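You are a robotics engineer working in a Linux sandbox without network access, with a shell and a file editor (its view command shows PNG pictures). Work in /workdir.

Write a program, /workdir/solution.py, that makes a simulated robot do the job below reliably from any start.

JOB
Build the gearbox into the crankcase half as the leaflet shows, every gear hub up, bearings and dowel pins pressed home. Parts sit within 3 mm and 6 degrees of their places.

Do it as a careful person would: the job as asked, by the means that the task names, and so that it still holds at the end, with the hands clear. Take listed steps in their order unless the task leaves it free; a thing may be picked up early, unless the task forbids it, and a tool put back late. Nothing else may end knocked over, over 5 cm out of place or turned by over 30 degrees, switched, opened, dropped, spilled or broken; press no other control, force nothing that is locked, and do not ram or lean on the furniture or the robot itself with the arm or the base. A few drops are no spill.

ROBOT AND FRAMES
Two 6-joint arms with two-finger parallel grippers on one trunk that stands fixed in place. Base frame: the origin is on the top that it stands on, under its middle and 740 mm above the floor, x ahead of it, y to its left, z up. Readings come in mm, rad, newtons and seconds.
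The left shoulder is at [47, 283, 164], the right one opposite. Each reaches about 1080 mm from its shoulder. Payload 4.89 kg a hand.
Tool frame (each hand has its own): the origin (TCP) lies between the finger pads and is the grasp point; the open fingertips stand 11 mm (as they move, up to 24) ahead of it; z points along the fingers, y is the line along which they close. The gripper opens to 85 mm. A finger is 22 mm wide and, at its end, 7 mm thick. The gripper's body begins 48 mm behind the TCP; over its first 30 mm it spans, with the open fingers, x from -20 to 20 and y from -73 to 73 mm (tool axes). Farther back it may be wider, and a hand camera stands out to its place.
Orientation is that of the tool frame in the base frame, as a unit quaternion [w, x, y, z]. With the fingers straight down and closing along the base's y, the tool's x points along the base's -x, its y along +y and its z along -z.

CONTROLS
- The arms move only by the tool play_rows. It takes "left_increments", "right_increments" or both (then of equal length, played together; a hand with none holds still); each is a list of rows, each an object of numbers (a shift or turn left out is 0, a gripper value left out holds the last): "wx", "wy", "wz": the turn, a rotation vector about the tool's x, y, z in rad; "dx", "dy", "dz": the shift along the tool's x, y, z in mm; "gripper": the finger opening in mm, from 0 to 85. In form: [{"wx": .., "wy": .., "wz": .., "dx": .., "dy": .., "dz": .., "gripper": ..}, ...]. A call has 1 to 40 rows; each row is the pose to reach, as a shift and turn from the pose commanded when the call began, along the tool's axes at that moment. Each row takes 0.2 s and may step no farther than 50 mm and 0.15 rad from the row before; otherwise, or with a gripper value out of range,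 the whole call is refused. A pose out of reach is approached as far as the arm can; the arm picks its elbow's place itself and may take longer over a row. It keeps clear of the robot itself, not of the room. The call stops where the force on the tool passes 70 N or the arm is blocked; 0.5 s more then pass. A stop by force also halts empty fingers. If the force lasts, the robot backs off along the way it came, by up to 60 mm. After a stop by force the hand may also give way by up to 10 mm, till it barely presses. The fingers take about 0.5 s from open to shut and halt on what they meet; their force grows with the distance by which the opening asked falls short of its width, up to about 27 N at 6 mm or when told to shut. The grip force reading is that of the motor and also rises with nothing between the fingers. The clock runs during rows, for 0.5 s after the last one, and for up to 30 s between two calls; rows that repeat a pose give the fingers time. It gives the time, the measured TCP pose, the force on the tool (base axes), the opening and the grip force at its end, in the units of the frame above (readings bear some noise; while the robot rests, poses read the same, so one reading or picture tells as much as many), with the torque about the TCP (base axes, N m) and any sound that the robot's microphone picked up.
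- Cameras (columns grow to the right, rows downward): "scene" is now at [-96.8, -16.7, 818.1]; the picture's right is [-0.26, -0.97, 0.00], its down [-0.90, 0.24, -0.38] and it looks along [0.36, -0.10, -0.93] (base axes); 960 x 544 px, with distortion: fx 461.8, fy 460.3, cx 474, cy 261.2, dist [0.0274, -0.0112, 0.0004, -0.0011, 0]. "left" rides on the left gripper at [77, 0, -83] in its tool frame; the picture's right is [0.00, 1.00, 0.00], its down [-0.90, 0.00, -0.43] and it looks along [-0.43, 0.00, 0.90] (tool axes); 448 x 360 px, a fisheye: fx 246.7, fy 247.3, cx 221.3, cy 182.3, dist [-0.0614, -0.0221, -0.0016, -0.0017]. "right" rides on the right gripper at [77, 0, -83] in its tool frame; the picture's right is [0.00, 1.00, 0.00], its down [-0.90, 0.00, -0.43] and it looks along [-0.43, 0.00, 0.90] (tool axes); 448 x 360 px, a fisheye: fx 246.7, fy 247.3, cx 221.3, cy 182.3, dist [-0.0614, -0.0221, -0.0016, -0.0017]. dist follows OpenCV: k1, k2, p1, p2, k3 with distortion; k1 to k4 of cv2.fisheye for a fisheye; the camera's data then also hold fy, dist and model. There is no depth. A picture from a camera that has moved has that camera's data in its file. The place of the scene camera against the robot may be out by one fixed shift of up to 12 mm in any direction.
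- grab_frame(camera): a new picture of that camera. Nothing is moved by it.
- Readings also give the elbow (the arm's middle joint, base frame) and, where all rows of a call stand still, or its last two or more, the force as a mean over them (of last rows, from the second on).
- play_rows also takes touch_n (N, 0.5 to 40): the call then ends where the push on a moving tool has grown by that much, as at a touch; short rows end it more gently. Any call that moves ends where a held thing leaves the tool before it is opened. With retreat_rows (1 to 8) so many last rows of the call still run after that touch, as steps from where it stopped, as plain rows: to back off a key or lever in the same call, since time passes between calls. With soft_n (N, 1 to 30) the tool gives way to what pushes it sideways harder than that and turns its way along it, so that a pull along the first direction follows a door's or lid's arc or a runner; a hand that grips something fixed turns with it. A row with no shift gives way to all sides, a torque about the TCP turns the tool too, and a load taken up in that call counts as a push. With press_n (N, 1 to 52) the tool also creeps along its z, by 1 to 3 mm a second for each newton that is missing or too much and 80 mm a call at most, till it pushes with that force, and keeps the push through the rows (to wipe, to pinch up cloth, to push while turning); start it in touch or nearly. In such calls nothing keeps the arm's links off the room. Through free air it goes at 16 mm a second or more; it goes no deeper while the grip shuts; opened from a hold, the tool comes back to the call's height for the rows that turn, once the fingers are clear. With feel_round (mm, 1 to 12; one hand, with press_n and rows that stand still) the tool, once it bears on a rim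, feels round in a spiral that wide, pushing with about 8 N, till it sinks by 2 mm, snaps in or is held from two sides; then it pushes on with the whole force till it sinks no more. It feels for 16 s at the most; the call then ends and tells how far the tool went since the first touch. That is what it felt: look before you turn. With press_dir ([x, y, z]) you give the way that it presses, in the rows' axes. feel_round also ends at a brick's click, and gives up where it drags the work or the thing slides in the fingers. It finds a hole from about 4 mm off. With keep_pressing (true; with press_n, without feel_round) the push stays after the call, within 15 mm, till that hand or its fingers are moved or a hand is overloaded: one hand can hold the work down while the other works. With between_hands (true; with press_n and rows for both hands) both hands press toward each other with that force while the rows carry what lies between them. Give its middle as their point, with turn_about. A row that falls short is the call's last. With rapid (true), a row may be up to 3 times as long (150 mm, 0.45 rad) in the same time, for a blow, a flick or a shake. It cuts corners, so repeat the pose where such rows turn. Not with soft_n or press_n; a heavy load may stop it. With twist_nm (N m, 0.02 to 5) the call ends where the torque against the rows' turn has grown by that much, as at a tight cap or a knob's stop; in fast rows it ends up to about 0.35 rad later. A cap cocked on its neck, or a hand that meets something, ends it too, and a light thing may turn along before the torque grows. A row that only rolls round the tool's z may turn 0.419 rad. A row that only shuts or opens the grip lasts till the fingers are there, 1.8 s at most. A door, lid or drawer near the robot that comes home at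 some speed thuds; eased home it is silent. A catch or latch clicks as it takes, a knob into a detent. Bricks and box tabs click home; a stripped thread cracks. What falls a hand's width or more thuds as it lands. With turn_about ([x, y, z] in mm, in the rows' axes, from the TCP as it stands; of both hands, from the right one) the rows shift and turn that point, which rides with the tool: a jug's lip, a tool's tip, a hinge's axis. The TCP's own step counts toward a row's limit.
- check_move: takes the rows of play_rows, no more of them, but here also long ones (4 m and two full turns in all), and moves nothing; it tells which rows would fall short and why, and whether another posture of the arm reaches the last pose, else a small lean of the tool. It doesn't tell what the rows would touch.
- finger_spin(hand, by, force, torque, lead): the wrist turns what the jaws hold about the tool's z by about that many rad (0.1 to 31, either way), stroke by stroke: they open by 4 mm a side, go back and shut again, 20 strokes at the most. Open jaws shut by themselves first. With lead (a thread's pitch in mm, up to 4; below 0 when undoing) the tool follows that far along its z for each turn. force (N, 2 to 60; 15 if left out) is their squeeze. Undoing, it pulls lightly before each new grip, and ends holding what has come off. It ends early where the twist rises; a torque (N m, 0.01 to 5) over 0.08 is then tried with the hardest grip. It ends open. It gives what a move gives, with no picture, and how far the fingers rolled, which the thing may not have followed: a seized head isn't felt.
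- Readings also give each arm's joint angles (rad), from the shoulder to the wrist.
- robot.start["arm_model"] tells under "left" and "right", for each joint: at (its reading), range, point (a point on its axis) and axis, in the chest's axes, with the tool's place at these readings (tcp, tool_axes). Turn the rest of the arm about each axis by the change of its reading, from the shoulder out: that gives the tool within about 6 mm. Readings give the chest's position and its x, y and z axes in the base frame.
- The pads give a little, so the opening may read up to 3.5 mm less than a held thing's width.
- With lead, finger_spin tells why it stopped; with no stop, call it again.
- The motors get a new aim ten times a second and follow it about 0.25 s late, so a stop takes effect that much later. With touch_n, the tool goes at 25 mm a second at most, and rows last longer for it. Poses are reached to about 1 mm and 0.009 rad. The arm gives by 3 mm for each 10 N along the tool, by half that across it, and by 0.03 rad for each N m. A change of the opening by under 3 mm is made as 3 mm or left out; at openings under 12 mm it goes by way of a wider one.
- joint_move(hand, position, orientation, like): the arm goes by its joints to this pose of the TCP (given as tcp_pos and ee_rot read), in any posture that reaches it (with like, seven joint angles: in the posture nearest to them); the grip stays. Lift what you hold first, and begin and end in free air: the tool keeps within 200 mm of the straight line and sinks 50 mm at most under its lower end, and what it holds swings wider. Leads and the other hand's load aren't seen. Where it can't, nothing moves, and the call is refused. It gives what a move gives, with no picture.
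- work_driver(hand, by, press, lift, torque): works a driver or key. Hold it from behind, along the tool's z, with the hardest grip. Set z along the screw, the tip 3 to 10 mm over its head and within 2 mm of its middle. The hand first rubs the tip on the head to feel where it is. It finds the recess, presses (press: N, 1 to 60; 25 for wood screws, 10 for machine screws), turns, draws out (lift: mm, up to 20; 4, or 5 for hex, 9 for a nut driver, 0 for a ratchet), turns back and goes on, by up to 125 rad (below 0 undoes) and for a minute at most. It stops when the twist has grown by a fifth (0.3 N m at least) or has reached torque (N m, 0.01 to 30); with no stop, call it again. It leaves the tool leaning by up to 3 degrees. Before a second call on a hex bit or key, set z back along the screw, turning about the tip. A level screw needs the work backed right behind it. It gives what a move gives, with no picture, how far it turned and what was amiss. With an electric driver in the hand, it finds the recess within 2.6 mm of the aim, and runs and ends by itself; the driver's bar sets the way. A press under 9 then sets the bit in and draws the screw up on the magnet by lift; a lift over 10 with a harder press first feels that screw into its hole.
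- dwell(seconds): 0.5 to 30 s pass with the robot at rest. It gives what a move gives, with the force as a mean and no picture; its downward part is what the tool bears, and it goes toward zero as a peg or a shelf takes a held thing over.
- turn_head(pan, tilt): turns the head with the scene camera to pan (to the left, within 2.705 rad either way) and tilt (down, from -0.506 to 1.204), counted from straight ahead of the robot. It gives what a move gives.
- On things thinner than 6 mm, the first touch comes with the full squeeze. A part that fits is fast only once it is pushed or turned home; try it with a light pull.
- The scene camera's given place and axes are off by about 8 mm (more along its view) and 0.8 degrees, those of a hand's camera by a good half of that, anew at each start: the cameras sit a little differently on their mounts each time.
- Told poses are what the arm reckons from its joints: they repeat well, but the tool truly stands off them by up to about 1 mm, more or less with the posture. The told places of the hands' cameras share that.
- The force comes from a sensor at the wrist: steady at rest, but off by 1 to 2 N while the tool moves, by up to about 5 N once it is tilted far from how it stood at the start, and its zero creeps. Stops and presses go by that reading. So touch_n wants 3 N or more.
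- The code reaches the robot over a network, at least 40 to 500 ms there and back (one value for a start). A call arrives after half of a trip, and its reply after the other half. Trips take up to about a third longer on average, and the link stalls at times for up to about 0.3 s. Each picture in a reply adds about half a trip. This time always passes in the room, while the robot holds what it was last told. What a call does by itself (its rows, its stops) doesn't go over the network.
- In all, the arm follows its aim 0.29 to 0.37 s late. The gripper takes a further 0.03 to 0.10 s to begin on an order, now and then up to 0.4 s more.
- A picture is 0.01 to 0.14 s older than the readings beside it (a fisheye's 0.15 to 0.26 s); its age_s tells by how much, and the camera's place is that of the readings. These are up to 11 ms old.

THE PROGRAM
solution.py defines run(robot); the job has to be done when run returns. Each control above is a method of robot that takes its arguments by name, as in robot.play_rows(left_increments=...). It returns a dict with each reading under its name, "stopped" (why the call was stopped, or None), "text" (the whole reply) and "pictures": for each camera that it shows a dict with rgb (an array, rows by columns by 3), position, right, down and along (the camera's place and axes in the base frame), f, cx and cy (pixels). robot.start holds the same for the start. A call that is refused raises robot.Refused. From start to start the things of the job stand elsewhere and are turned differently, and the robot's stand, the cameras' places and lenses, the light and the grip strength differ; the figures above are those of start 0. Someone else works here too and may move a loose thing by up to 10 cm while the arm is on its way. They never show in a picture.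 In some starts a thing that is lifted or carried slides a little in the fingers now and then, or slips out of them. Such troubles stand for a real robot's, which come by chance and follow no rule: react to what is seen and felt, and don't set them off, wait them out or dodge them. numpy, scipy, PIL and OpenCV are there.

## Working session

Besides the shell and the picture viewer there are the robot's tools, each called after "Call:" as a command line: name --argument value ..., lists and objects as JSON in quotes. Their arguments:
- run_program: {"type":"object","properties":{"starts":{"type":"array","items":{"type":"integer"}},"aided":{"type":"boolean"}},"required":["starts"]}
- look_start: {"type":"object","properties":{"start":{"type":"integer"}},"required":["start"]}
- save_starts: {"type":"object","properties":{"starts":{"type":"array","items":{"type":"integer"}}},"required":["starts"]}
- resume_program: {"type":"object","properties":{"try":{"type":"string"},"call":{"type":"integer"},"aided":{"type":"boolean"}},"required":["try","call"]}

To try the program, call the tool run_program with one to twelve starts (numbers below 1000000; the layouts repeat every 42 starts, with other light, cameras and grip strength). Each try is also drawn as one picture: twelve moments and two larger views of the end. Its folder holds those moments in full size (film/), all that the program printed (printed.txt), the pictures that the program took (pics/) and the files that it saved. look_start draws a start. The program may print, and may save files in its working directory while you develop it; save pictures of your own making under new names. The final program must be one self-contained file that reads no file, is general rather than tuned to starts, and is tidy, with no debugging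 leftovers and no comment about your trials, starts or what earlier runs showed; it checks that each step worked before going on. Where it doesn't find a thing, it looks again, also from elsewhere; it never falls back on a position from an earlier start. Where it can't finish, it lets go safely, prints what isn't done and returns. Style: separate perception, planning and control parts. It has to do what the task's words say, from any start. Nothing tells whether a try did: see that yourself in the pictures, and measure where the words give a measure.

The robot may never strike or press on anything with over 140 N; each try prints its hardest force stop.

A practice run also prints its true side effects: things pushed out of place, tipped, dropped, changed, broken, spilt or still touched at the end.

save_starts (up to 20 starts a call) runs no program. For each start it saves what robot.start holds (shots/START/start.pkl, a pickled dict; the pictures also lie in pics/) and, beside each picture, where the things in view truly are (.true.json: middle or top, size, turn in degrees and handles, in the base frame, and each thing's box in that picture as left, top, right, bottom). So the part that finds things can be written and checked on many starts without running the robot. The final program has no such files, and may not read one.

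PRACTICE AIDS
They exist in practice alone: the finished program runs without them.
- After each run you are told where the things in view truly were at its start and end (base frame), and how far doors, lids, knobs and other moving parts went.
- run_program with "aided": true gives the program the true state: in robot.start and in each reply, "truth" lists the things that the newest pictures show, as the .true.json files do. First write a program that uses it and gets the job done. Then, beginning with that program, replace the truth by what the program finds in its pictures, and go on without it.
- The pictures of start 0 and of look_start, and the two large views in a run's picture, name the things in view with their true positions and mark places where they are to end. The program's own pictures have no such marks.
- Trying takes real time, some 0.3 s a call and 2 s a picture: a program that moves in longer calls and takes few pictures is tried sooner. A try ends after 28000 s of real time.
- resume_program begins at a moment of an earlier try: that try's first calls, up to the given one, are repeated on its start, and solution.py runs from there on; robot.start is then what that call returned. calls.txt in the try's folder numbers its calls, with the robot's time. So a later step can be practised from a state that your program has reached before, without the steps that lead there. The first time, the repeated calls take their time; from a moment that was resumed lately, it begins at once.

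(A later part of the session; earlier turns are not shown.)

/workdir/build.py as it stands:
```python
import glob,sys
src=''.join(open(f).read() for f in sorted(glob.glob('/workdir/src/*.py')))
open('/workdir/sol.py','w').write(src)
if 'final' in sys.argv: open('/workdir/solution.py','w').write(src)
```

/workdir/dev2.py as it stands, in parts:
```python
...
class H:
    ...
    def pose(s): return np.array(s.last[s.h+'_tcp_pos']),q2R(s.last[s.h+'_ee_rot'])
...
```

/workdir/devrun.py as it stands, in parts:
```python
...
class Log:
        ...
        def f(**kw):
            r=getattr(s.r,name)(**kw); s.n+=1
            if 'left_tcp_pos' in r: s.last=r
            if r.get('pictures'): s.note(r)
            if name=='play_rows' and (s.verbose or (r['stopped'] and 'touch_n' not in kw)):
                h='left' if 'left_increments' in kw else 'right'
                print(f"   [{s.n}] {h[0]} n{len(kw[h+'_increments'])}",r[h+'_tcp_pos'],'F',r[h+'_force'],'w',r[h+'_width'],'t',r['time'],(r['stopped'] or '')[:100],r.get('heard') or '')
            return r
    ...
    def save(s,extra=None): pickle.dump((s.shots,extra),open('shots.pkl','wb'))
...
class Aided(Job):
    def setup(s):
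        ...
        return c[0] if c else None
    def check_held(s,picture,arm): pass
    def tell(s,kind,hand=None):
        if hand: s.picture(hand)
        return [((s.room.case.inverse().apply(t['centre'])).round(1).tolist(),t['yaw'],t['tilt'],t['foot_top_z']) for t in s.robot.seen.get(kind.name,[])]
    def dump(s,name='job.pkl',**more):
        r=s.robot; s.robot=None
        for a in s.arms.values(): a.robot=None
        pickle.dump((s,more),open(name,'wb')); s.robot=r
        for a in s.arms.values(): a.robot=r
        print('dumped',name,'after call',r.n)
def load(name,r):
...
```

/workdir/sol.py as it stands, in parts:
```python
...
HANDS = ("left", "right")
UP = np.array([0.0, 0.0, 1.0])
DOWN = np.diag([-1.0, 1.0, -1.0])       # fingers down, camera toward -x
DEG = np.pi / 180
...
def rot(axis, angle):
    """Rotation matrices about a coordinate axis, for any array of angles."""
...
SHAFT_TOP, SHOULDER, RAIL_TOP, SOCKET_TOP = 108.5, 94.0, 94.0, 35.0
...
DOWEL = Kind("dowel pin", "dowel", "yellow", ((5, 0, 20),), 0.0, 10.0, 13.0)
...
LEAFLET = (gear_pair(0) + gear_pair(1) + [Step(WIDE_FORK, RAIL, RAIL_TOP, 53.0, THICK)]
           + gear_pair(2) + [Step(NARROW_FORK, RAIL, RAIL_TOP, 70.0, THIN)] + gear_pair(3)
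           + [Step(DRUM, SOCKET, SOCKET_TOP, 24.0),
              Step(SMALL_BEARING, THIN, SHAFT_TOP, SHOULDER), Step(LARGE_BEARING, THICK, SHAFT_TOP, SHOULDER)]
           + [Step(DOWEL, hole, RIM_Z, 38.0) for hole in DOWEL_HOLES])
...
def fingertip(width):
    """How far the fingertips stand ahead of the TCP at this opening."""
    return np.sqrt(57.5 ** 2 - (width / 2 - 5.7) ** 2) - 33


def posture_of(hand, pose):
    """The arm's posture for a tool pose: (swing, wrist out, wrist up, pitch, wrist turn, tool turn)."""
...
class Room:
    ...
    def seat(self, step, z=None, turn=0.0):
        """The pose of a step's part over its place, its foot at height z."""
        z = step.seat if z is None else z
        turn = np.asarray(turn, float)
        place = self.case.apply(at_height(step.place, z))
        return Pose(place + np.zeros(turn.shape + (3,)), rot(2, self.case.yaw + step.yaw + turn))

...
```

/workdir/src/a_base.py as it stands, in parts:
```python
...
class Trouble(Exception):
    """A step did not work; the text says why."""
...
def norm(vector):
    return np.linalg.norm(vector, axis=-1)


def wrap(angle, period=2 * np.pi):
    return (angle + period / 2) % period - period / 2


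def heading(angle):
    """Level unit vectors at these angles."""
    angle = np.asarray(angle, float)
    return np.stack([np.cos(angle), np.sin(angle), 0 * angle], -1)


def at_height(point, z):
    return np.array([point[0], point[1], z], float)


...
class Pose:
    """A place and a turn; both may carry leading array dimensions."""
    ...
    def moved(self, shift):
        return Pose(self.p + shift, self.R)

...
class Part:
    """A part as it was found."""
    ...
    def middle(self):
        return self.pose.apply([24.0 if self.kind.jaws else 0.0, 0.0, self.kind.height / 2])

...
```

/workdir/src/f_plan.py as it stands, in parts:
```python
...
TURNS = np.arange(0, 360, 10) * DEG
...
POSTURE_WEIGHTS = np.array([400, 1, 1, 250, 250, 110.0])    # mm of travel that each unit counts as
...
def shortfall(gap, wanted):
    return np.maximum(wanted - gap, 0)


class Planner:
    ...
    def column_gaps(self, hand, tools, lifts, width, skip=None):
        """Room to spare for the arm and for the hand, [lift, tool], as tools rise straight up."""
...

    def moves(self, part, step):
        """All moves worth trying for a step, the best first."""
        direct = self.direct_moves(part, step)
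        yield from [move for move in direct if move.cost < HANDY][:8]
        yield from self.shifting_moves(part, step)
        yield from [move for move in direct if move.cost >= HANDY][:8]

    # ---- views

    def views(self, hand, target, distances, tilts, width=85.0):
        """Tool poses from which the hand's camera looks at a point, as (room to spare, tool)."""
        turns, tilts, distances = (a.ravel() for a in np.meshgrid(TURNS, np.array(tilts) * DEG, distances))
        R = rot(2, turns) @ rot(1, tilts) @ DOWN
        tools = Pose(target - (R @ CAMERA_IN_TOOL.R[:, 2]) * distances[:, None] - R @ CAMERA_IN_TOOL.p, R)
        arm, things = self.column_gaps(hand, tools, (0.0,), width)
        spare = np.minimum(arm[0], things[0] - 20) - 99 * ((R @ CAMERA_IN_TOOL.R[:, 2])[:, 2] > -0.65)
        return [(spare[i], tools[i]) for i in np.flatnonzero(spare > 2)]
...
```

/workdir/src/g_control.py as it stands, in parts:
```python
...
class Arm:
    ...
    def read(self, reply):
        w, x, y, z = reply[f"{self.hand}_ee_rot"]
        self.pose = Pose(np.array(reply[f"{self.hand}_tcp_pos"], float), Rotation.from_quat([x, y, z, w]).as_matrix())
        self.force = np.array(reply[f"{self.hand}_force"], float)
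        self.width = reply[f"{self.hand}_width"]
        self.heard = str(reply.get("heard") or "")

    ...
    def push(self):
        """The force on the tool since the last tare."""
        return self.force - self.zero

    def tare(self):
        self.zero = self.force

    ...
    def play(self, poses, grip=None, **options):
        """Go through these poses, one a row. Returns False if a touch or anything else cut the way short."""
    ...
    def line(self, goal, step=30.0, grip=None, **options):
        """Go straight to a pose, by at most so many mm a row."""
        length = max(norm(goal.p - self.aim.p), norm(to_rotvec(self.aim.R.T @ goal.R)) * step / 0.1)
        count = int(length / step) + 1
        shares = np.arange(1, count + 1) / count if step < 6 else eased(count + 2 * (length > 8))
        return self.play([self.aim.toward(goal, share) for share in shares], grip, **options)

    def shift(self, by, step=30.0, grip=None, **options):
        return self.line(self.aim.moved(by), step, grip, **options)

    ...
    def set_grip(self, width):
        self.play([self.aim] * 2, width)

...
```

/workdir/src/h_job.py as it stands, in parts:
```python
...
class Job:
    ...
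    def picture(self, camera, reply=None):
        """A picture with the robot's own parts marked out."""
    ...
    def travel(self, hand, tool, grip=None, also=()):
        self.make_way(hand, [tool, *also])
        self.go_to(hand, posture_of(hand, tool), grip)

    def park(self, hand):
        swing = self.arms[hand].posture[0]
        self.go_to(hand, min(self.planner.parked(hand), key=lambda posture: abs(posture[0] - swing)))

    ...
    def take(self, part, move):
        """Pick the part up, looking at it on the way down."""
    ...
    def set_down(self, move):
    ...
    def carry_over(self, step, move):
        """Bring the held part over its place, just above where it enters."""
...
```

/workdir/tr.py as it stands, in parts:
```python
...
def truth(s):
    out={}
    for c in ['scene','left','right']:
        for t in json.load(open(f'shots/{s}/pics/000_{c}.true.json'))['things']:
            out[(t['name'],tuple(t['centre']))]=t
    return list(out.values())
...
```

Call:
run_program --starts '[16,23,31]' --aided true

```text
start 16: the program ran to its end; ended at 288 s after 148 calls; force stops 0; side effects: none; picture: runs/015_start16/film.png
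truly, at the start (base frame, mm): smallest black gear middle [310.0, 542.0, 9.0], turned -134.0 degrees; largest silver gear middle [491.0, -163.0, 9.0], turned -140.0 degrees; small black gear middle [279.0, 355.0, 9.0], turned -110.0 degrees; large silver gear middle [287.0, -91.0, 9.0], turned -133.0 degrees; large black gear middle [371.0, 284.0, 9.0], turned 8.0 degrees; small silver gear middle [154.0, -202.0, 9.0], turned 26.0 degrees; largest black gear middle [363.0, 393.0, 9.0], turned 156.0 degrees; smallest silver gear middle [160.0, 96.0, 9.0], turned -157.0 degrees; wide shift fork middle [485.0, 441.0, 8.0], turned 168.0 degrees; narrow shift fork middle [393.0, 52.0, 8.0], turned 144.0 degrees; shift drum middle [404.0, 495.0, 35.0], turned -178.0 degrees; small ball bearing middle [284.0, 432.0, 5.0], turned -12.0 degrees; large ball bearing middle [178.0, 12.0, 6.0], turned -101.0 degrees; dowel pin middle [189.0, 350.0, 5.0], turned -49.0 degrees; dowel pin middle [329.0, 465.0, 5.0], turned -93.0 degrees; gearbox leaflet middle [578.0, 145.0, 133.0], turned -91.0 degrees
truly, at the end (base frame, mm): smallest black gear middle [255.0, 184.0, 35.0], turned 91.0 degrees; largest silver gear middle [255.0, 132.0, 35.0], turned 70.0 degrees; small black gear middle [255.0, 184.0, 52.0], turned 49.0 degrees; large silver gear middle [287.0, -91.0, 9.0], turned -133.0 degrees; large black gear middle [371.0, 284.0, 9.0], turned 8.0 degrees; small silver gear middle [154.0, -202.0, 9.0], turned 26.0 degrees; largest black gear middle [363.0, 393.0, 9.0], turned 156.0 degrees; smallest silver gear middle [160.0, 96.0, 9.0], turned -157.0 degrees; wide shift fork middle [485.0, 441.0, 8.0], turned 168.0 degrees; narrow shift fork middle [393.0, 52.0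, 8.0], turned 144.0 degrees; shift drum middle [404.0, 495.0, 35.0], turned -178.0 degrees; small ball bearing middle [284.0, 432.0, 5.0], turned -12.0 degrees; large ball bearing middle [178.0, 12.0, 6.0], turned -101.0 degrees; dowel pin middle [189.0, 350.0, 5.0], turned -49.0 degrees; dowel pin middle [329.0, 465.0, 5.0], turned -93.0 degrees; gearbox leaflet middle [578.0, 145.0, 133.0], turned -91.0 degrees
aim 93.4 xy [ 0.7 -0.2] aim [-1.4 -0.6] F [ 3.6  0.7 -0.4] 
     lean foot 93.8 aim 90.9 xy [ 0.3 -0.7] aim [-1.4 -0.6] F [3.5 1.6 7.4] 
     side foot 91.8 aim 90.9 xy [ 0.8 -0.3] aim [-0.5 -0.2] F [2.9 1.8 1.5] 
     on True foot 84.6 aim 83.1 xy [ 0.9 -0.3] aim [-0.5 -0.2] F [5.  0.8 2.6] 
   [([-0.1, 26.0, 92.0], 91.0, 0, [84.0, 101.0])]
  down True 36.3125 foot 36.7 aim 36.0 xy [ 1.  -0.3] aim [ 0.3 -0.1] F [ 1.  -0.3  1. ] 
   [([-0.1, 26.0, 35.0], 91.0, 0, [26.0, 43.0])]
   grasp dz -0.7 [-0.3 -0.4  2.4]
largest silver gear left 30.0 [ 0.   0.  33.7] [0.8 0.6]
dumped job1.pkl after call 83
  (0, 0) True foot 84.8 aim 84.1 xy [ 1.  -0.4] aim [-0.2  0.2] F [3.9 0.3 1.5] 
  (1.2, 0) True foot 84.5 aim 84.2 xy [ 1.6 -0.2] aim [1.  0.2] F [ 0.4 -0.4  0.7] 
  (-0.6, 1) False foot 92.4 aim 93.0 xy [1. 0.] aim [-0.8  1.2] F [ 4.2 -4.6 -2. ] 
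     lean foot 92.1 aim 90.5 xy [ 1.  -0.1] aim [-0.8  1.2] F [ 5.5 -3.9  2.9] 
     side foot 91.3 aim 90.5 xy [ 1.1 -0.3] aim [0.6 0.2] F [ 0.5 -0.9  0.8] 
     on True foot 83.4 aim 83.3 xy [ 1.4 -0.4] aim [0.6 0.2] F [-0.2 -0.6  0.7] 
  (-0.6, -1) True foot 85.0 aim 84.0 xy [ 0.9 -0.5] aim [-0.8 -0.8] F [5.8 0.8 3.1] 
   [([-0.3, -26.0, 94.0], 70.0, 1, [84.0, 103.0])]
  down True 36.3125 foot 36.9 aim 35.8 xy [ 1.2 -0.3] aim [ 0.1 -0.7] F [3.2 1.  1.9] 
   [([-0.3, -26.0, 35.0], 70.0, 0, [26.0, 43.0])]
   grasp dz 0.0 [0.7 0.2 2.3]
small black gear right 21.6 [ 0.3  0.  34.3] [0.2 1. ]
dumped job2.pkl after call 122
  (0, 0) True foot 83.8 aim 84.2 xy [0.1 0.1] aim [ 0.3 -0.3] F [-0.4 -0.1 -0.1] 
  (1.2, 0) False foot 93.5 aim 93.1 xy [0.5 0.2] aim [ 1.5 -0.3] F [-0.6 -0.2  1. ] 
     lean foot 93.5 aim 90.6 xy [0.8 0.3] aim [ 1.5 -0.3] F [-3.1 -2.2  5.4] 
     side foot 91.2 aim 90.6 xy [ 0.2 -0.4] aim [ 0.7 -0.8] F [-1.5  0.9 -0.1] 
     on True foot 83.7 aim 83.3 xy [ 0.3 -0.4] aim [ 0.7 -0.8] F [0.2 0.1 0.2] 
  (-0.6, 1) False foot 93.0 aim 93.1 xy [-0.2  0.3] aim [-0.3  0.7] F [-0.2 -1.3 -0.6] 
     lean foot 91.1 aim 90.6 xy [-0.2  0.5] aim [-0.3  0.7] F [ 0.1 -4.4  1.1] 
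     side foot 90.9 aim 90.6 xy [-0.2  0.4] aim [-0.3 -0.4] F [ 0.1 -1.6  0.3] 
     on True foot 84.1 aim 83.6 xy [-0.1  0.3] aim [-0.3 -0.4] F [ 0.3 -0.8  0. ] 
  (-0.6, -1) True foot 83.4 aim 83.2 xy [-0.2 -0.4] aim [-0.3 -1.3] F [ 0.3  0.1 -0.2] 
   [([-0.1, 26.0, 92.0], 49.0, 1, [83.0, 101.0])]
  down True 43.0 foot 43.3 aim 42.7 xy [ 0.1 -0.2] aim [-0.3 -1.3] F [ 0.2  0.  -0.3] 
   [([-0.1, 26.0, 52.0], 49.0, 0, [43.0, 60.0])]
10:57:42

start 23: the program ran to its end; ended at 262 s after 141 calls; force stops 0; side effects: none; picture: runs/015_start23/film.png
truly, at the start (base frame, mm): smallest black gear middle [172.0, 262.0, 9.0], turned 137.0 degrees; largest silver gear middle [421.0, -161.0, 9.0], turned 7.0 degrees; small black gear middle [479.0, 317.0, 9.0], turned -131.0 degrees; large silver gear middle [223.0, -17.0, 9.0], turned -90.0 degrees; large black gear middle [326.0, 39.0, 9.0], turned -126.0 degrees; small silver gear middle [211.0, -162.0, 9.0], turned -70.0 degrees; largest black gear middle [421.0, 405.0, 9.0], turned 1.0 degrees; smallest silver gear middle [175.0, 135.0, 9.0], turned -148.0 degrees; wide shift fork middle [482.0, 147.0, 8.0], turned -71.0 degrees; narrow shift fork middle [361.0, 542.0, 8.0], turned -30.0 degrees; shift drum middle [426.0, 225.0, 35.0], turned 28.0 degrees; small ball bearing middle [519.0, 550.0, 5.0], turned -39.0 degrees; large ball bearing middle [403.0, 32.0, 6.0], turned 37.0 degrees; dowel pin middle [546.0, 480.0, 5.0], turned 109.0 degrees; dowel pin middle [225.0, 524.0, 5.0], turned -129.0 degrees; gearbox leaflet middle [635.0, 209.0, 133.0], turned -89.0 degrees
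truly, at the end (base frame, mm): largest silver gear middle [305.0, 182.0, 35.0], turned 69.0 degrees; small black gear middle [305.0, 234.0, 52.0], turned 59.0 degrees; large silver gear middle [223.0, -17.0, 9.0], turned -90.0 degrees; large black gear middle [326.0, 39.0, 9.0], turned -126.0 degrees; small silver gear middle [211.0, -162.0, 9.0], turned -70.0 degrees; largest black gear middle [421.0, 405.0, 9.0], turned 1.0 degrees; smallest silver gear middle [175.0, 135.0, 9.0], turned -148.0 degrees; wide shift fork middle [482.0, 147.0, 8.0], turned -71.0 degrees; narrow shift fork middle [361.0, 542.0, 8.0], turned -30.0 degrees; shift drum middle [426.0, 225.0, 35.0], turned 28.0 degrees; large ball bearing middle [403.0, 32.0, 6.0], turned 37.0 degrees; dowel pin middle [225.0, 524.0, 5.0], turned -129.0 degrees; gearbox leaflet middle [635.0, 209.0, 133.0], turned -89.0 degrees
e {'left': array([304.3, 209. ,   0. ]), 'right': array([305.1, 208. ,   0. ])} 16
   grasp dz -0.2 [0.6 0.2 0.2]
smallest black gear right 25.2 [-0.9  0.  25.9] [ 0.7 -0.7]
dumped job0.pkl after call 42
  (0, 0) True foot 83.9 aim 83.8 xy [-0.4  0.5] aim [-0.2 -0.2] F [0.3 0.3 0.7] 
  (1.2, 0) True foot 85.4 aim 84.4 xy [0.  0.6] aim [ 1.  -0.2] F [-3.4  2.1  1.7] 
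  (-0.6, 1) True foot 84.4 aim 84.5 xy [-0.7  1. ] aim [-0.8  0.8] F [ 0.4 -0.1  0.5] 
  (-0.6, -1) True foot 85.0 aim 84.1 xy [-0.4  0.3] aim [-0.8 -1.2] F [0.8 3.5 1.8] 
   [([-0.2, 26.0, 93.0], 120.0, 0, [84.0, 102.0])]
  down True 36.3125 foot 36.8 aim 36.0 xy [-0.6  0.3] aim [-0.7 -0.6] F [2.4 1.9 1.4] 
   [([-0.2, 26.0, 35.0], 117.0, 0, [26.0, 43.0])]
   grasp dz 0.5 [ 0.1 -1.   2.1]
largest silver gear left 30.0 [ 0.2 -0.  33.7] [-1.  -0.1]
dumped job1.pkl after call 78
  (0, 0) True foot 84.9 aim 84.2 xy [ 1.3 -0.2] aim [ 0.2 -0.2] F [ 3.5 -2.2  1.8] 
  (1.2, 0) True foot 83.5 aim 84.2 xy [ 1.5 -0.1] aim [ 1.4 -0.2] F [ 0.3 -0.5  0.8] 
  (-0.6, 1) False foot 94.0 aim 93.4 xy [0.7 0.6] aim [-0.4  0.8] F [ 2.9 -0.9  2.4] 
     lean foot 94.2 aim 90.9 xy [0.4 0.8] aim [-0.4  0.8] F [ 4.1 -2.4  8.6] 
     side foot 93.5 aim 90.9 xy [1.2 0.4] aim [0.6 0.2] F [ 2.7 -1.6  7.1] 
     on True foot 82.6 aim 81.5 xy [ 1.4 -0.3] aim [0.6 0.2] F [ 3.5 -2.8  1.7] 
  (-0.6, -1) False foot 93.3 aim 93.8 xy [ 0.8 -0.5] aim [-0.4 -1.2] F [ 3.9  1.7 -1.6] 
     lean foot 92.9 aim 91.3 xy [ 0.8 -0.4] aim [-0.4 -1.2] F [6.5 0.8 2.3] 
     side foot 91.1 aim 91.3 xy [ 1.3 -0.3] aim [ 1.2 -1. ] F [1.1 0.2 0.3] 
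     on True foot 84.3 aim 84.2 xy [ 1.3 -0.4] aim [ 1.2 -1. ] F [3.1 2.1 0.7] 
   [([0.0, -26.0, 93.0], 69.0, 1, [84.0, 102.0])]
  down True 36.3125 foot 35.6 aim 36.4 xy [ 1.3 -0.3] aim [ 1.7 -0.7] F [0.4 0.2 0.2] 
   [([0.0, -26.0, 35.0], 69.0, 0, [26.0, 43.0])]
   grasp dz 0.2 [ 0.2 -0.3  1.9]
small black gear left 22.1 [-0.1  0.  34.3] [0.7 0.8]
dumped job2.pkl after call 121
  (0, 0) True foot 84.6 aim 84.4 xy [ 0.4 -0.6] aim [ 0.2 -1.1] F [0.1 0.5 0.2] 
  (1.2, 0) True foot 84.4 aim 84.4 xy [ 1.1 -0.6] aim [ 1.4 -1.1] F [-0.2 -0.1  0.5] 
  (-0.6, 1) True foot 85.1 aim 84.1 xy [ 0.5 -0.3] aim [-0.4 -0.1] F [ 1.9 -2.4  1.3] 
  (-0.6, -1) True foot 84.9 aim 84.3 xy [ 0.5 -1. ] aim [-0.4 -2.1] F [2.1 4.3 1.4] 
   [([-0.2, 26.0, 93.0], 59.0, 1, [85.0, 102.0])]
  down True 43.0 foot 43.0 aim 42.4 xy [ 0.1 -0.8] aim [-0.  -1.4] F [3.1 1.4 1.7] 
   [([-0.2, 26.0, 52.0], 59.0, 0, [43.0, 60.0])]
10:57:00

start 31: the program ran to its end; ended at 293 s after 143 calls; force stops 0; side effects: none; picture: runs/015_start31/film.png
truly, at the start (base frame, mm): smallest black gear middle [404.0, 141.0, 9.0], turned -22.0 degrees; largest silver gear middle [385.0, -270.0, 9.0], turned -151.0 degrees; small black gear middle [452.0, 353.0, 9.0], turned 113.0 degrees; large silver gear middle [264.0, -45.0, 9.0], turned 82.0 degrees; large black gear middle [329.0, 294.0, 9.0], turned 140.0 degrees; small silver gear middle [126.0, -153.0, 9.0], turned -138.0 degrees; largest black gear middle [355.0, 393.0, 9.0], turned 106.0 degrees; smallest silver gear middle [282.0, -158.0, 9.0], turned -53.0 degrees; wide shift fork middle [411.0, 56.0, 8.0], turned -97.0 degrees; narrow shift fork middle [404.0, -86.0, 8.0], turned 126.0 degrees; shift drum middle [224.0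, 364.0, 35.0], turned -165.0 degrees; small ball bearing middle [133.0, 262.0, 5.0], turned -72.0 degrees; large ball bearing middle [222.0, -261.0, 6.0], turned 130.0 degrees; dowel pin middle [441.0, 462.0, 5.0], turned -63.0 degrees; dowel pin middle [518.0, 341.0, 5.0], turned 148.0 degrees; gearbox leaflet middle [590.0, 85.0, 133.0], turned -92.0 degrees
truly, at the end (base frame, mm): largest silver gear middle [255.0, 82.0, 35.0], turned 69.0 degrees; small black gear middle [255.0, 134.0, 52.0], turned 59.0 degrees; large silver gear middle [264.0, -45.0, 9.0], turned 82.0 degrees; large black gear middle [329.0, 294.0, 9.0], turned 140.0 degrees; small silver gear middle [126.0, -153.0, 9.0], turned -138.0 degrees; largest black gear middle [355.0, 393.0, 9.0], turned 106.0 degrees; smallest silver gear middle [282.0, -158.0, 9.0], turned -53.0 degrees; wide shift fork middle [411.0, 56.0, 8.0], turned -97.0 degrees; narrow shift fork middle [404.0, -86.0, 8.0], turned 126.0 degrees; shift drum middle [224.0, 364.0, 35.0], turned -165.0 degrees; small ball bearing middle [133.0, 262.0, 5.0], turned -72.0 degrees; large ball bearing middle [222.0, -261.0, 6.0], turned 130.0 degrees; dowel pin middle [441.0, 462.0, 5.0], turned -63.0 degrees; gearbox leaflet middle [590.0, 85.0, 133.0], turned -92.0 degrees
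] aim [-0.   0.4] F [ 0.3 -0.1 -0.8] 
  (1.2, 0) False foot 93.7 aim 93.7 xy [0. 0.] aim [1.2 0.4] F [ 0.4  0.  -0.4] 
     lean foot 93.8 aim 91.2 xy [ 0.4 -0.1] aim [1.2 0.4] F [-4.1  1.3  6. ] 
     side foot 91.0 aim 91.2 xy [0.  0.2] aim [0.2 0.8] F [-0.8 -2.6  0.2] 
     on True foot 84.1 aim 84.2 xy [-0.3  0.2] aim [0.2 0.8] F [ 0.6 -0.7  0.2] 
  (-0.6, 1) True foot 84.5 aim 84.7 xy [-0.7  0.4] aim [-0.6  1.4] F [-0.3 -2.6  2.3] 
  (-0.6, -1) True foot 84.2 aim 84.5 xy [-0.9  0. ] aim [-0.6 -0.6] F [0.1 0.7 0.6] 
   [([-1.0, 25.3, 93.0], 107.0, 1, [84.0, 102.0])]
  down True 36.3125 foot 36.6 aim 36.7 xy [-0.6  0. ] aim [-0.6 -0.4] F [0.5 1.2 1.4] 
   [([-1.0, 25.3, 35.0], 106.0, 0, [26.0, 43.0])]
   grasp dz -0.4 [ 0.8 -2.1  1.8]
largest silver gear left 30.0 [ 0.6 -0.  33.7] [0.9 0.5]
dumped job1.pkl after call 82
  (0, 0) True foot 84.4 aim 84.5 xy [-0.7 -0.4] aim [-0.2 -0.1] F [-3.6 -2.2  1.6] 
  (1.2, 0) False foot 93.6 aim 93.1 xy [-0.2 -0.4] aim [ 1.  -0.1] F [-0.1 -0.3  2.1] 
     lean foot 93.8 aim 90.6 xy [-0.1 -0.2] aim [ 1.  -0.1] F [-3.2 -1.8  7.8] 
     side foot 93.6 aim 90.6 xy [-0.4 -0.4] aim [ 0.2 -0.5] F [-1.8 -0.1  6.4] 
     on True foot 81.7 aim 81.0 xy [-0.9 -0.5] aim [ 0.2 -0.5] F [-3.1 -1.3  2.6] 
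  (-0.6, 1) False foot 92.6 aim 92.8 xy [-1.4  0. ] aim [-0.8  0.9] F [-1.  -3.6 -1.2] 
     lean foot 91.7 aim 90.3 xy [-1.2  0.2] aim [-0.8  0.9] F [ 0.  -6.   2.9] 
     side foot 90.7 aim 90.3 xy [-1.3 -0.1] aim [-0.8 -0.6] F [ 0.  -1.1  1.4] 
     on True foot 84.4 aim 83.7 xy [-1.1 -0.1] aim [-0.8 -0.6] F [0.2 0.3 1.3] 
  (-0.6, -1) True foot 84.3 aim 83.7 xy [-1.1 -0.3] aim [-0.8 -1.1] F [ 0.1 -1.   0.8] 
   [([-0.5, -26.7, 93.0], 69.0, 0, [84.0, 102.0])]
  down True 36.3125 foot 36.5 aim 35.7 xy [-1.  -0.4] aim [-0.7 -1.2] F [-0.2 -1.9  0. ] 
   [([-0.5, -26.7, 35.0], 69.0, 0, [26.0, 43.0])]
   grasp dz -0.1 [ 0.5 -0.6  3.3]
small black gear left 22.0 [-0.3 -0.  34.3] [ 0.4 -0.9]
dumped job2.pkl after call 123
  (0, 0) True foot 84.1 aim 83.6 xy [0.7 0.1] aim [0.7 0.1] F [-0.1 -0.7  0. ] 
  (1.2, 0) True foot 84.3 aim 84.1 xy [0.9 0.3] aim [1.9 0.1] F [-3.8  0.5  2. ] 
  (-0.6, 1) True foot 84.7 aim 83.9 xy [0.3 0.8] aim [0.1 1.1] F [ 0.3 -4.2  2.3] 
  (-0.6, -1) True foot 84.6 aim 83.9 xy [0.3 0. ] aim [ 0.1 -0.9] F [-0.4  0.4  1.1] 
   [([-1.0, 25.3, 93.0], 59.0, 0, [85.0, 102.0])]
  down True 43.0 foot 43.3 aim 42.2 xy [ 0.2 -0.1] aim [ 0.  -0.9] F [0.4 3.4 2.6] 
   [([-1.0, 25.3, 52.0], 59.0, 0, [43.0, 60.0])]
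10:57:57
```

```bash
cd /workdir; for d in runs/015*; do head -1 $d/printed.txt; tail -1 $d/printed.txt; done; head -32 runs/015_start16/printed.txt
```

```text
10:51:49
10:57:42
10:51:47
10:57:00
10:51:47
10:57:57
10:51:49
case {'left': array([254. , 158.4,   0. ]), 'right': array([255.2, 158. ,   0. ])} 16
   grasp dz 0.2 [-0.3  0.   0.2]
smallest black gear left 25.2 [ 0.2 -0.  26.3] [0.2 1. ]
dumped job0.pkl after call 43
  (0, 0) True foot 84.2 aim 84.1 xy [ 0.7 -0.3] aim [-0.8  0.4] F [3.6 0.5 0.5] 
  (1.2, 0) True foot 84.2 aim 84.4 xy [ 0.9 -0.2] aim [0.4 0.4] F [0.  0.2 0.8] 
  (-0.6, 1) True foot 85.8 aim 84.1 xy [ 0.8 -0.1] aim [-1.4  1.4] F [ 5.4 -2.9  2.9] 
  (-0.6, -1) False foot 93.3 aim 93.4 xy [ 0.7 -0.2] aim [-1.4 -0.6] F [ 3.6  0.7 -0.4] 
     lean foot 93.8 aim 90.9 xy [ 0.3 -0.7] aim [-1.4 -0.6] F [3.5 1.6 7.4] 
     side foot 91.8 aim 90.9 xy [ 0.8 -0.3] aim [-0.5 -0.2] F [2.9 1.8 1.5] 
     on True foot 84.6 aim 83.1 xy [ 0.9 -0.3] aim [-0.5 -0.2] F [5.  0.8 2.6] 
   [([-0.1, 26.0, 92.0], 91.0, 0, [84.0, 101.0])]
  down True 36.3125 foot 36.7 aim 36.0 xy [ 1.  -0.3] aim [ 0.3 -0.1] F [ 1.  -0.3  1. ] 
   [([-0.1, 26.0, 35.0], 91.0, 0, [26.0, 43.0])]
   grasp dz -0.7 [-0.3 -0.4  2.4]
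largest silver gear left 30.0 [ 0.   0.  33.7] [0.8 0.6]
dumped job1.pkl after call 83
  (0, 0) True foot 84.8 aim 84.1 xy [ 1.  -0.4] aim [-0.2  0.2] F [3.9 0.3 1.5] 
  (1.2, 0) True foot 84.5 aim 84.2 xy [ 1.6 -0.2] aim [1.  0.2] F [ 0.4 -0.4  0.7] 
  (-0.6, 1) False foot 92.4 aim 93.0 xy [1. 0.] aim [-0.8  1.2] F [ 4.2 -4.6 -2. ] 
     lean foot 92.1 aim 90.5 xy [ 1.  -0.1] aim [-0.8  1.2] F [ 5.5 -3.9  2.9] 
     side foot 91.3 aim 90.5 xy [ 1.1 -0.3] aim [0.6 0.2] F [ 0.5 -0.9  0.8] 
     on True foot 83.4 aim 83.3 xy [ 1.4 -0.4] aim [0.6 0.2] F [-0.2 -0.6  0.7] 
  (-0.6, -1) True foot 85.0 aim 84.0 xy [ 0.9 -0.5] aim [-0.8 -0.8] F [5.8 0.8 3.1] 
   [([-0.3, -26.0, 94.0], 70.0, 1, [84.0, 103.0])]
  down True 36.3125 foot 36.9 aim 35.8 xy [ 1.2 -0.3] aim [ 0.1 -0.7] F [3.2 1.  1.9] 
   [([-0.3, -26.0, 35.0], 70.0, 0, [26.0, 43.0])]
   grasp dz 0.0 [0.7 0.2 2.3]
small black gear right 21.6 [ 0.3  0.  34.3] [0.2 1. ]
dumped job2.pkl after call 122
  (0, 0) True foot 83.8 aim 84.2 xy [0.1 0.1] aim [ 0.3 -0.3] F [-0.4 -0.1 -0.1] 
```

```bash
cd /workdir
python - <<'E'
s=open('src/g_control.py').read()
s+='''
    # ---- work by touch

    @property
    def foot(self):
        """The height of the held part's foot."""
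        return (self.pose @ self.held.pose).p[2]

    def sink(self, foot, limit, step=2.0):
        """Lower the held part to this height unless it takes more than limit newtons. True if it got there."""
        self.shift((foot - (self.aim @ self.held.pose).p[2]) * UP, step, touch_n=limit)
        if self.width < self.held.kind.grip - 3:
            raise Trouble(f"the {self.held.kind.name} has slipped out")
        return self.foot < foot + 1.5

    def lean(self, force):
        """Bear down with about this force."""
        self.shift((self.push[2] - force) * 0.3 * UP, 1.5)

    def yield_sideways(self, gain):
        self.shift(np.clip(self.push * [gain, gain, 0], -2, 2))

    def feel_round(self, centre, radius, pitch):
        """Slide the held part in a widening spiral under a light push. True as soon as it sinks."""
        self.lean(4.0)
        level = self.foot
        for inner in np.arange(0.0, radius, pitch):
            count = int(np.clip(2 * np.pi * (inner + pitch) / pitch, 8, 20))
            shares = np.arange(1, count + 1) / count
            ring = at_height(centre, self.aim.p[2]) + (inner + pitch * shares)[:, None] * heading(2 * np.pi * shares)
            free = self.play([Pose(point, self.aim.R) for point in ring], touch_n=5)
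            print('      ring',round(inner,1),free,round(self.foot,1),self.push.round(1))
            if not free or self.foot < level - 0.7:
                return True
        return False

    def thread(self, foot, limit, radius, pitch):
        """Work the held part down to this height, onto a shaft or into a hole. True if it got there."""
        centre, blocked = self.aim.p.copy(), []
        for _ in range(10):
            if self.sink(foot, limit):
                if norm(self.push[:2]) > 2:
                    self.yield_sideways(0.17)
                return True
            self.lean(limit - 2)
            print('      lean',round(self.foot,1),(self.pose.p-centre)[:2].round(1),self.push.round(1))
            tries = sum(abs(level - self.foot) < 0.6 for level in blocked)
            blocked.append(self.foot)
            if tries >= 4:
                break
            if self.push[2] > limit - 5 and (norm(self.push[:2]) < 1.6 or tries == 2):
                if not self.feel_round(centre, radius, pitch):
                    break
            else:
                self.yield_sideways(0.25)
        return False

    def press(self, force):
        """Bear down on what lies under the fingertips, harder and harder. Returns the height of the tips."""
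        self.tare()
        self.shift(-14 * UP, 2.0, touch_n=5)
        for _ in range(6):
            if self.push[2] > force - 4:
                break
            self.shift((self.push[2] - force) * 0.3 * UP, 1.5)
            print('      press',round(self.pose.p[2] - fingertip(self.width),1),self.push.round(1),self.heard)
        return self.pose.p[2] - fingertip(self.width)
'''
open('src/g_control.py','w').write(s)
s=open('src/f_plan.py').read()
s=s.replace('''    # ---- views
''','''    def presses(self, step, width):
        """Hands and upright tool poses with the fingertips on top of a fitted part, cheapest first."""
        top = self.room.seat(step, step.seat + step.kind.height + 1.5).p
        tools = Pose(top + fingertip(width) * UP + np.zeros((len(TURNS), 3)), rot(2, TURNS) @ DOWN)
        found = []
        for hand in self.hands:
            arm, things = self.column_gaps(hand, tools, (0.0, 15.0, 40.0), width)
            arm, things = arm.min(0), things.min(0)
            cost = 0.3 * shortfall(arm, 15) + 2 * shortfall(arm, 0) + 0.8 * shortfall(things, 8)
            found += [(cost[i], hand, tools[i].moved(-1.5 * UP)) for i in np.flatnonzero((arm > -8) & (things > 0.5))]
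        return sorted(found, key=lambda choice: choice[0])

    # ---- views
''')
open('src/f_plan.py','w').write(s)
s=open('src/h_job.py').read()
s+='''
    def let_go(self, arm):
        kind, arm.held = arm.held.kind, None
        arm.set_grip(kind.grip + 8)

    def fit(self, step, move):
        arm, kind = self.arms[move.hand], step.kind
        self.carry_over(step, move)
        end = move.goal.p[2]
        through = {"gear": SHOULDER - 10, "dowel": step.entry - 4}.get(kind.family, step.entry - 7)
        if not arm.thread(through, 10, 4.0, 0.8):
            print('   NOT THREADED')
        print('   on',round(arm.foot,1),arm.push.round(1),arm.robot.last['time'])
        if kind.jaws:
            arm.sink(step.seat + 9, 8, 5.0)
            print('   hub?',round(arm.foot,1),arm.push.round(1))
            arm.sink(step.seat - 1, 4, 1.0)
        else:
            arm.sink(end - (4 if kind.family in ("drum", "dowel") else 1), 8, 5.0 if kind.family == "gear" else 2.0)
        print('   down',round(arm.foot,1),end,arm.push.round(1),arm.heard)
        if kind.family in ("drum", "dowel", "bearing"):
            arm.lean(12); print('   lean',round(arm.foot,1),arm.push.round(1),arm.heard); arm.lean(0)
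        self.let_go(arm)
        arm.shift(((SHAFT_TOP if kind is not DOWEL else 75) + 10 + fingertip(arm.width) - arm.aim.p[2]) * UP)
        if kind.family in ("bearing", "dowel"):
            self.press_home(step, arm)
        self.room.built.append(step)

    def press_home(self, step, arm):
        width = 2 * step.kind.bore + 6 if step.kind.bore else 0.0
        if step.kind.bore:
            tool = Pose(at_height(arm.aim.p, step.seat + step.kind.height + fingertip(width)), arm.aim.R)
            arm.set_grip(width)
        else:
            nearness = lambda choice: choice[0] + 5 * (choice[1] != arm.hand) + 0.01 * norm(
                (posture_of(choice[1], choice[2]) - self.arms[choice[1]].posture) * POSTURE_WEIGHTS)
            _, hand, tool = min(self.planner.presses(step, width), key=nearness)
            arm = self.arms[hand]
            print('   before press',self.tell(step.kind,hand))
            self.travel(hand, tool.moved(40 * UP), width)
        arm.line(tool.moved(11 * UP), 10.0)
        top = arm.press(42)
        arm.shift(45 * UP)

    def do_step(self, step):
        for attempt in range(4):
            parts = [part for part in self.room.loose if part.kind is step.kind]
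            move, part = next(((move, part) for part in parts for move in self.planner.moves(part, step)))
            print(step.kind.name,move.hand,'fits',move.fits,round(move.cost,1),self.robot.last['time'])
            try:
                self.take(part, move)
                self.robot.tag='held '+step.kind.name
                if move.fits:
                    self.fit(step, move)
                    print('   =>',self.tell(step.kind,move.hand))
                    return
                self.set_down(move)
            except Trouble as trouble:
                print('  TROUBLE',trouble)
                self.recover(step, self.arms[move.hand])
'''
open('src/h_job.py','w').write(s)
s=open('devrun.py').read()
s=s.replace("    def check_held(s,picture,arm): pass\n","""    def check_held(s,picture,arm):
        t=s.robot.seen.get(arm.held.kind.name,[]); e=Part(arm.held.kind,arm.pose@arm.held.pose)
        for t in t:
            if norm(t['centre']-e.middle)<40: print('   inhand',(arm.pose.R.T@(t['centre']-e.middle)).round(1),'tilt',t['tilt'],'yaw',round(wrap(t['yaw']*DEG-e.yaw)/DEG) if e.kind.jaws else '')
        if arm.width<arm.held.kind.grip-3: raise Trouble('lost')
    def recover(s,step,arm):
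        if arm.width<step.kind.grip-3: arm.held=None
        arm.shift((170-arm.aim.p[2])*UP); s.robot.tag='lost'; s.picture(arm.hand); print('   now',s.tell(step.kind)); s.picture('scene'); print('   now',s.tell(step.kind))
        s.room.loose=[p for p in s.room.loose if p.kind is not step.kind]+[p for p in map(part_of,s.robot.truth[step.kind.name]) if p.middle[2]<40]
""")
s+='''
def logged(f):
    def run(robot):
        out=sys.stdout; sys.stdout=open('log.txt','w',buffering=1); r=Log(robot); extra=None
        try: extra=f(r)
        except Exception: traceback.print_exc(file=sys.stdout); print('CRASH',file=out)
        r.save(extra); sys.stdout=out
    return run
'''
open('devrun.py','w').write(s)
E
python build.py
cat > solution.py <<'E'
import sys; sys.path.insert(0,'/workdir')
from devrun import *
@logged
def run(r):
    j=Aided(r); j.setup(); j.dump('job_0.pkl')
    for i,step in enumerate(LEAFLET):
        j.do_step(step); j.dump(f'job_{i+1}.pkl')
    for h in HANDS: j.park(h)
E
```

```text
(no output)
```

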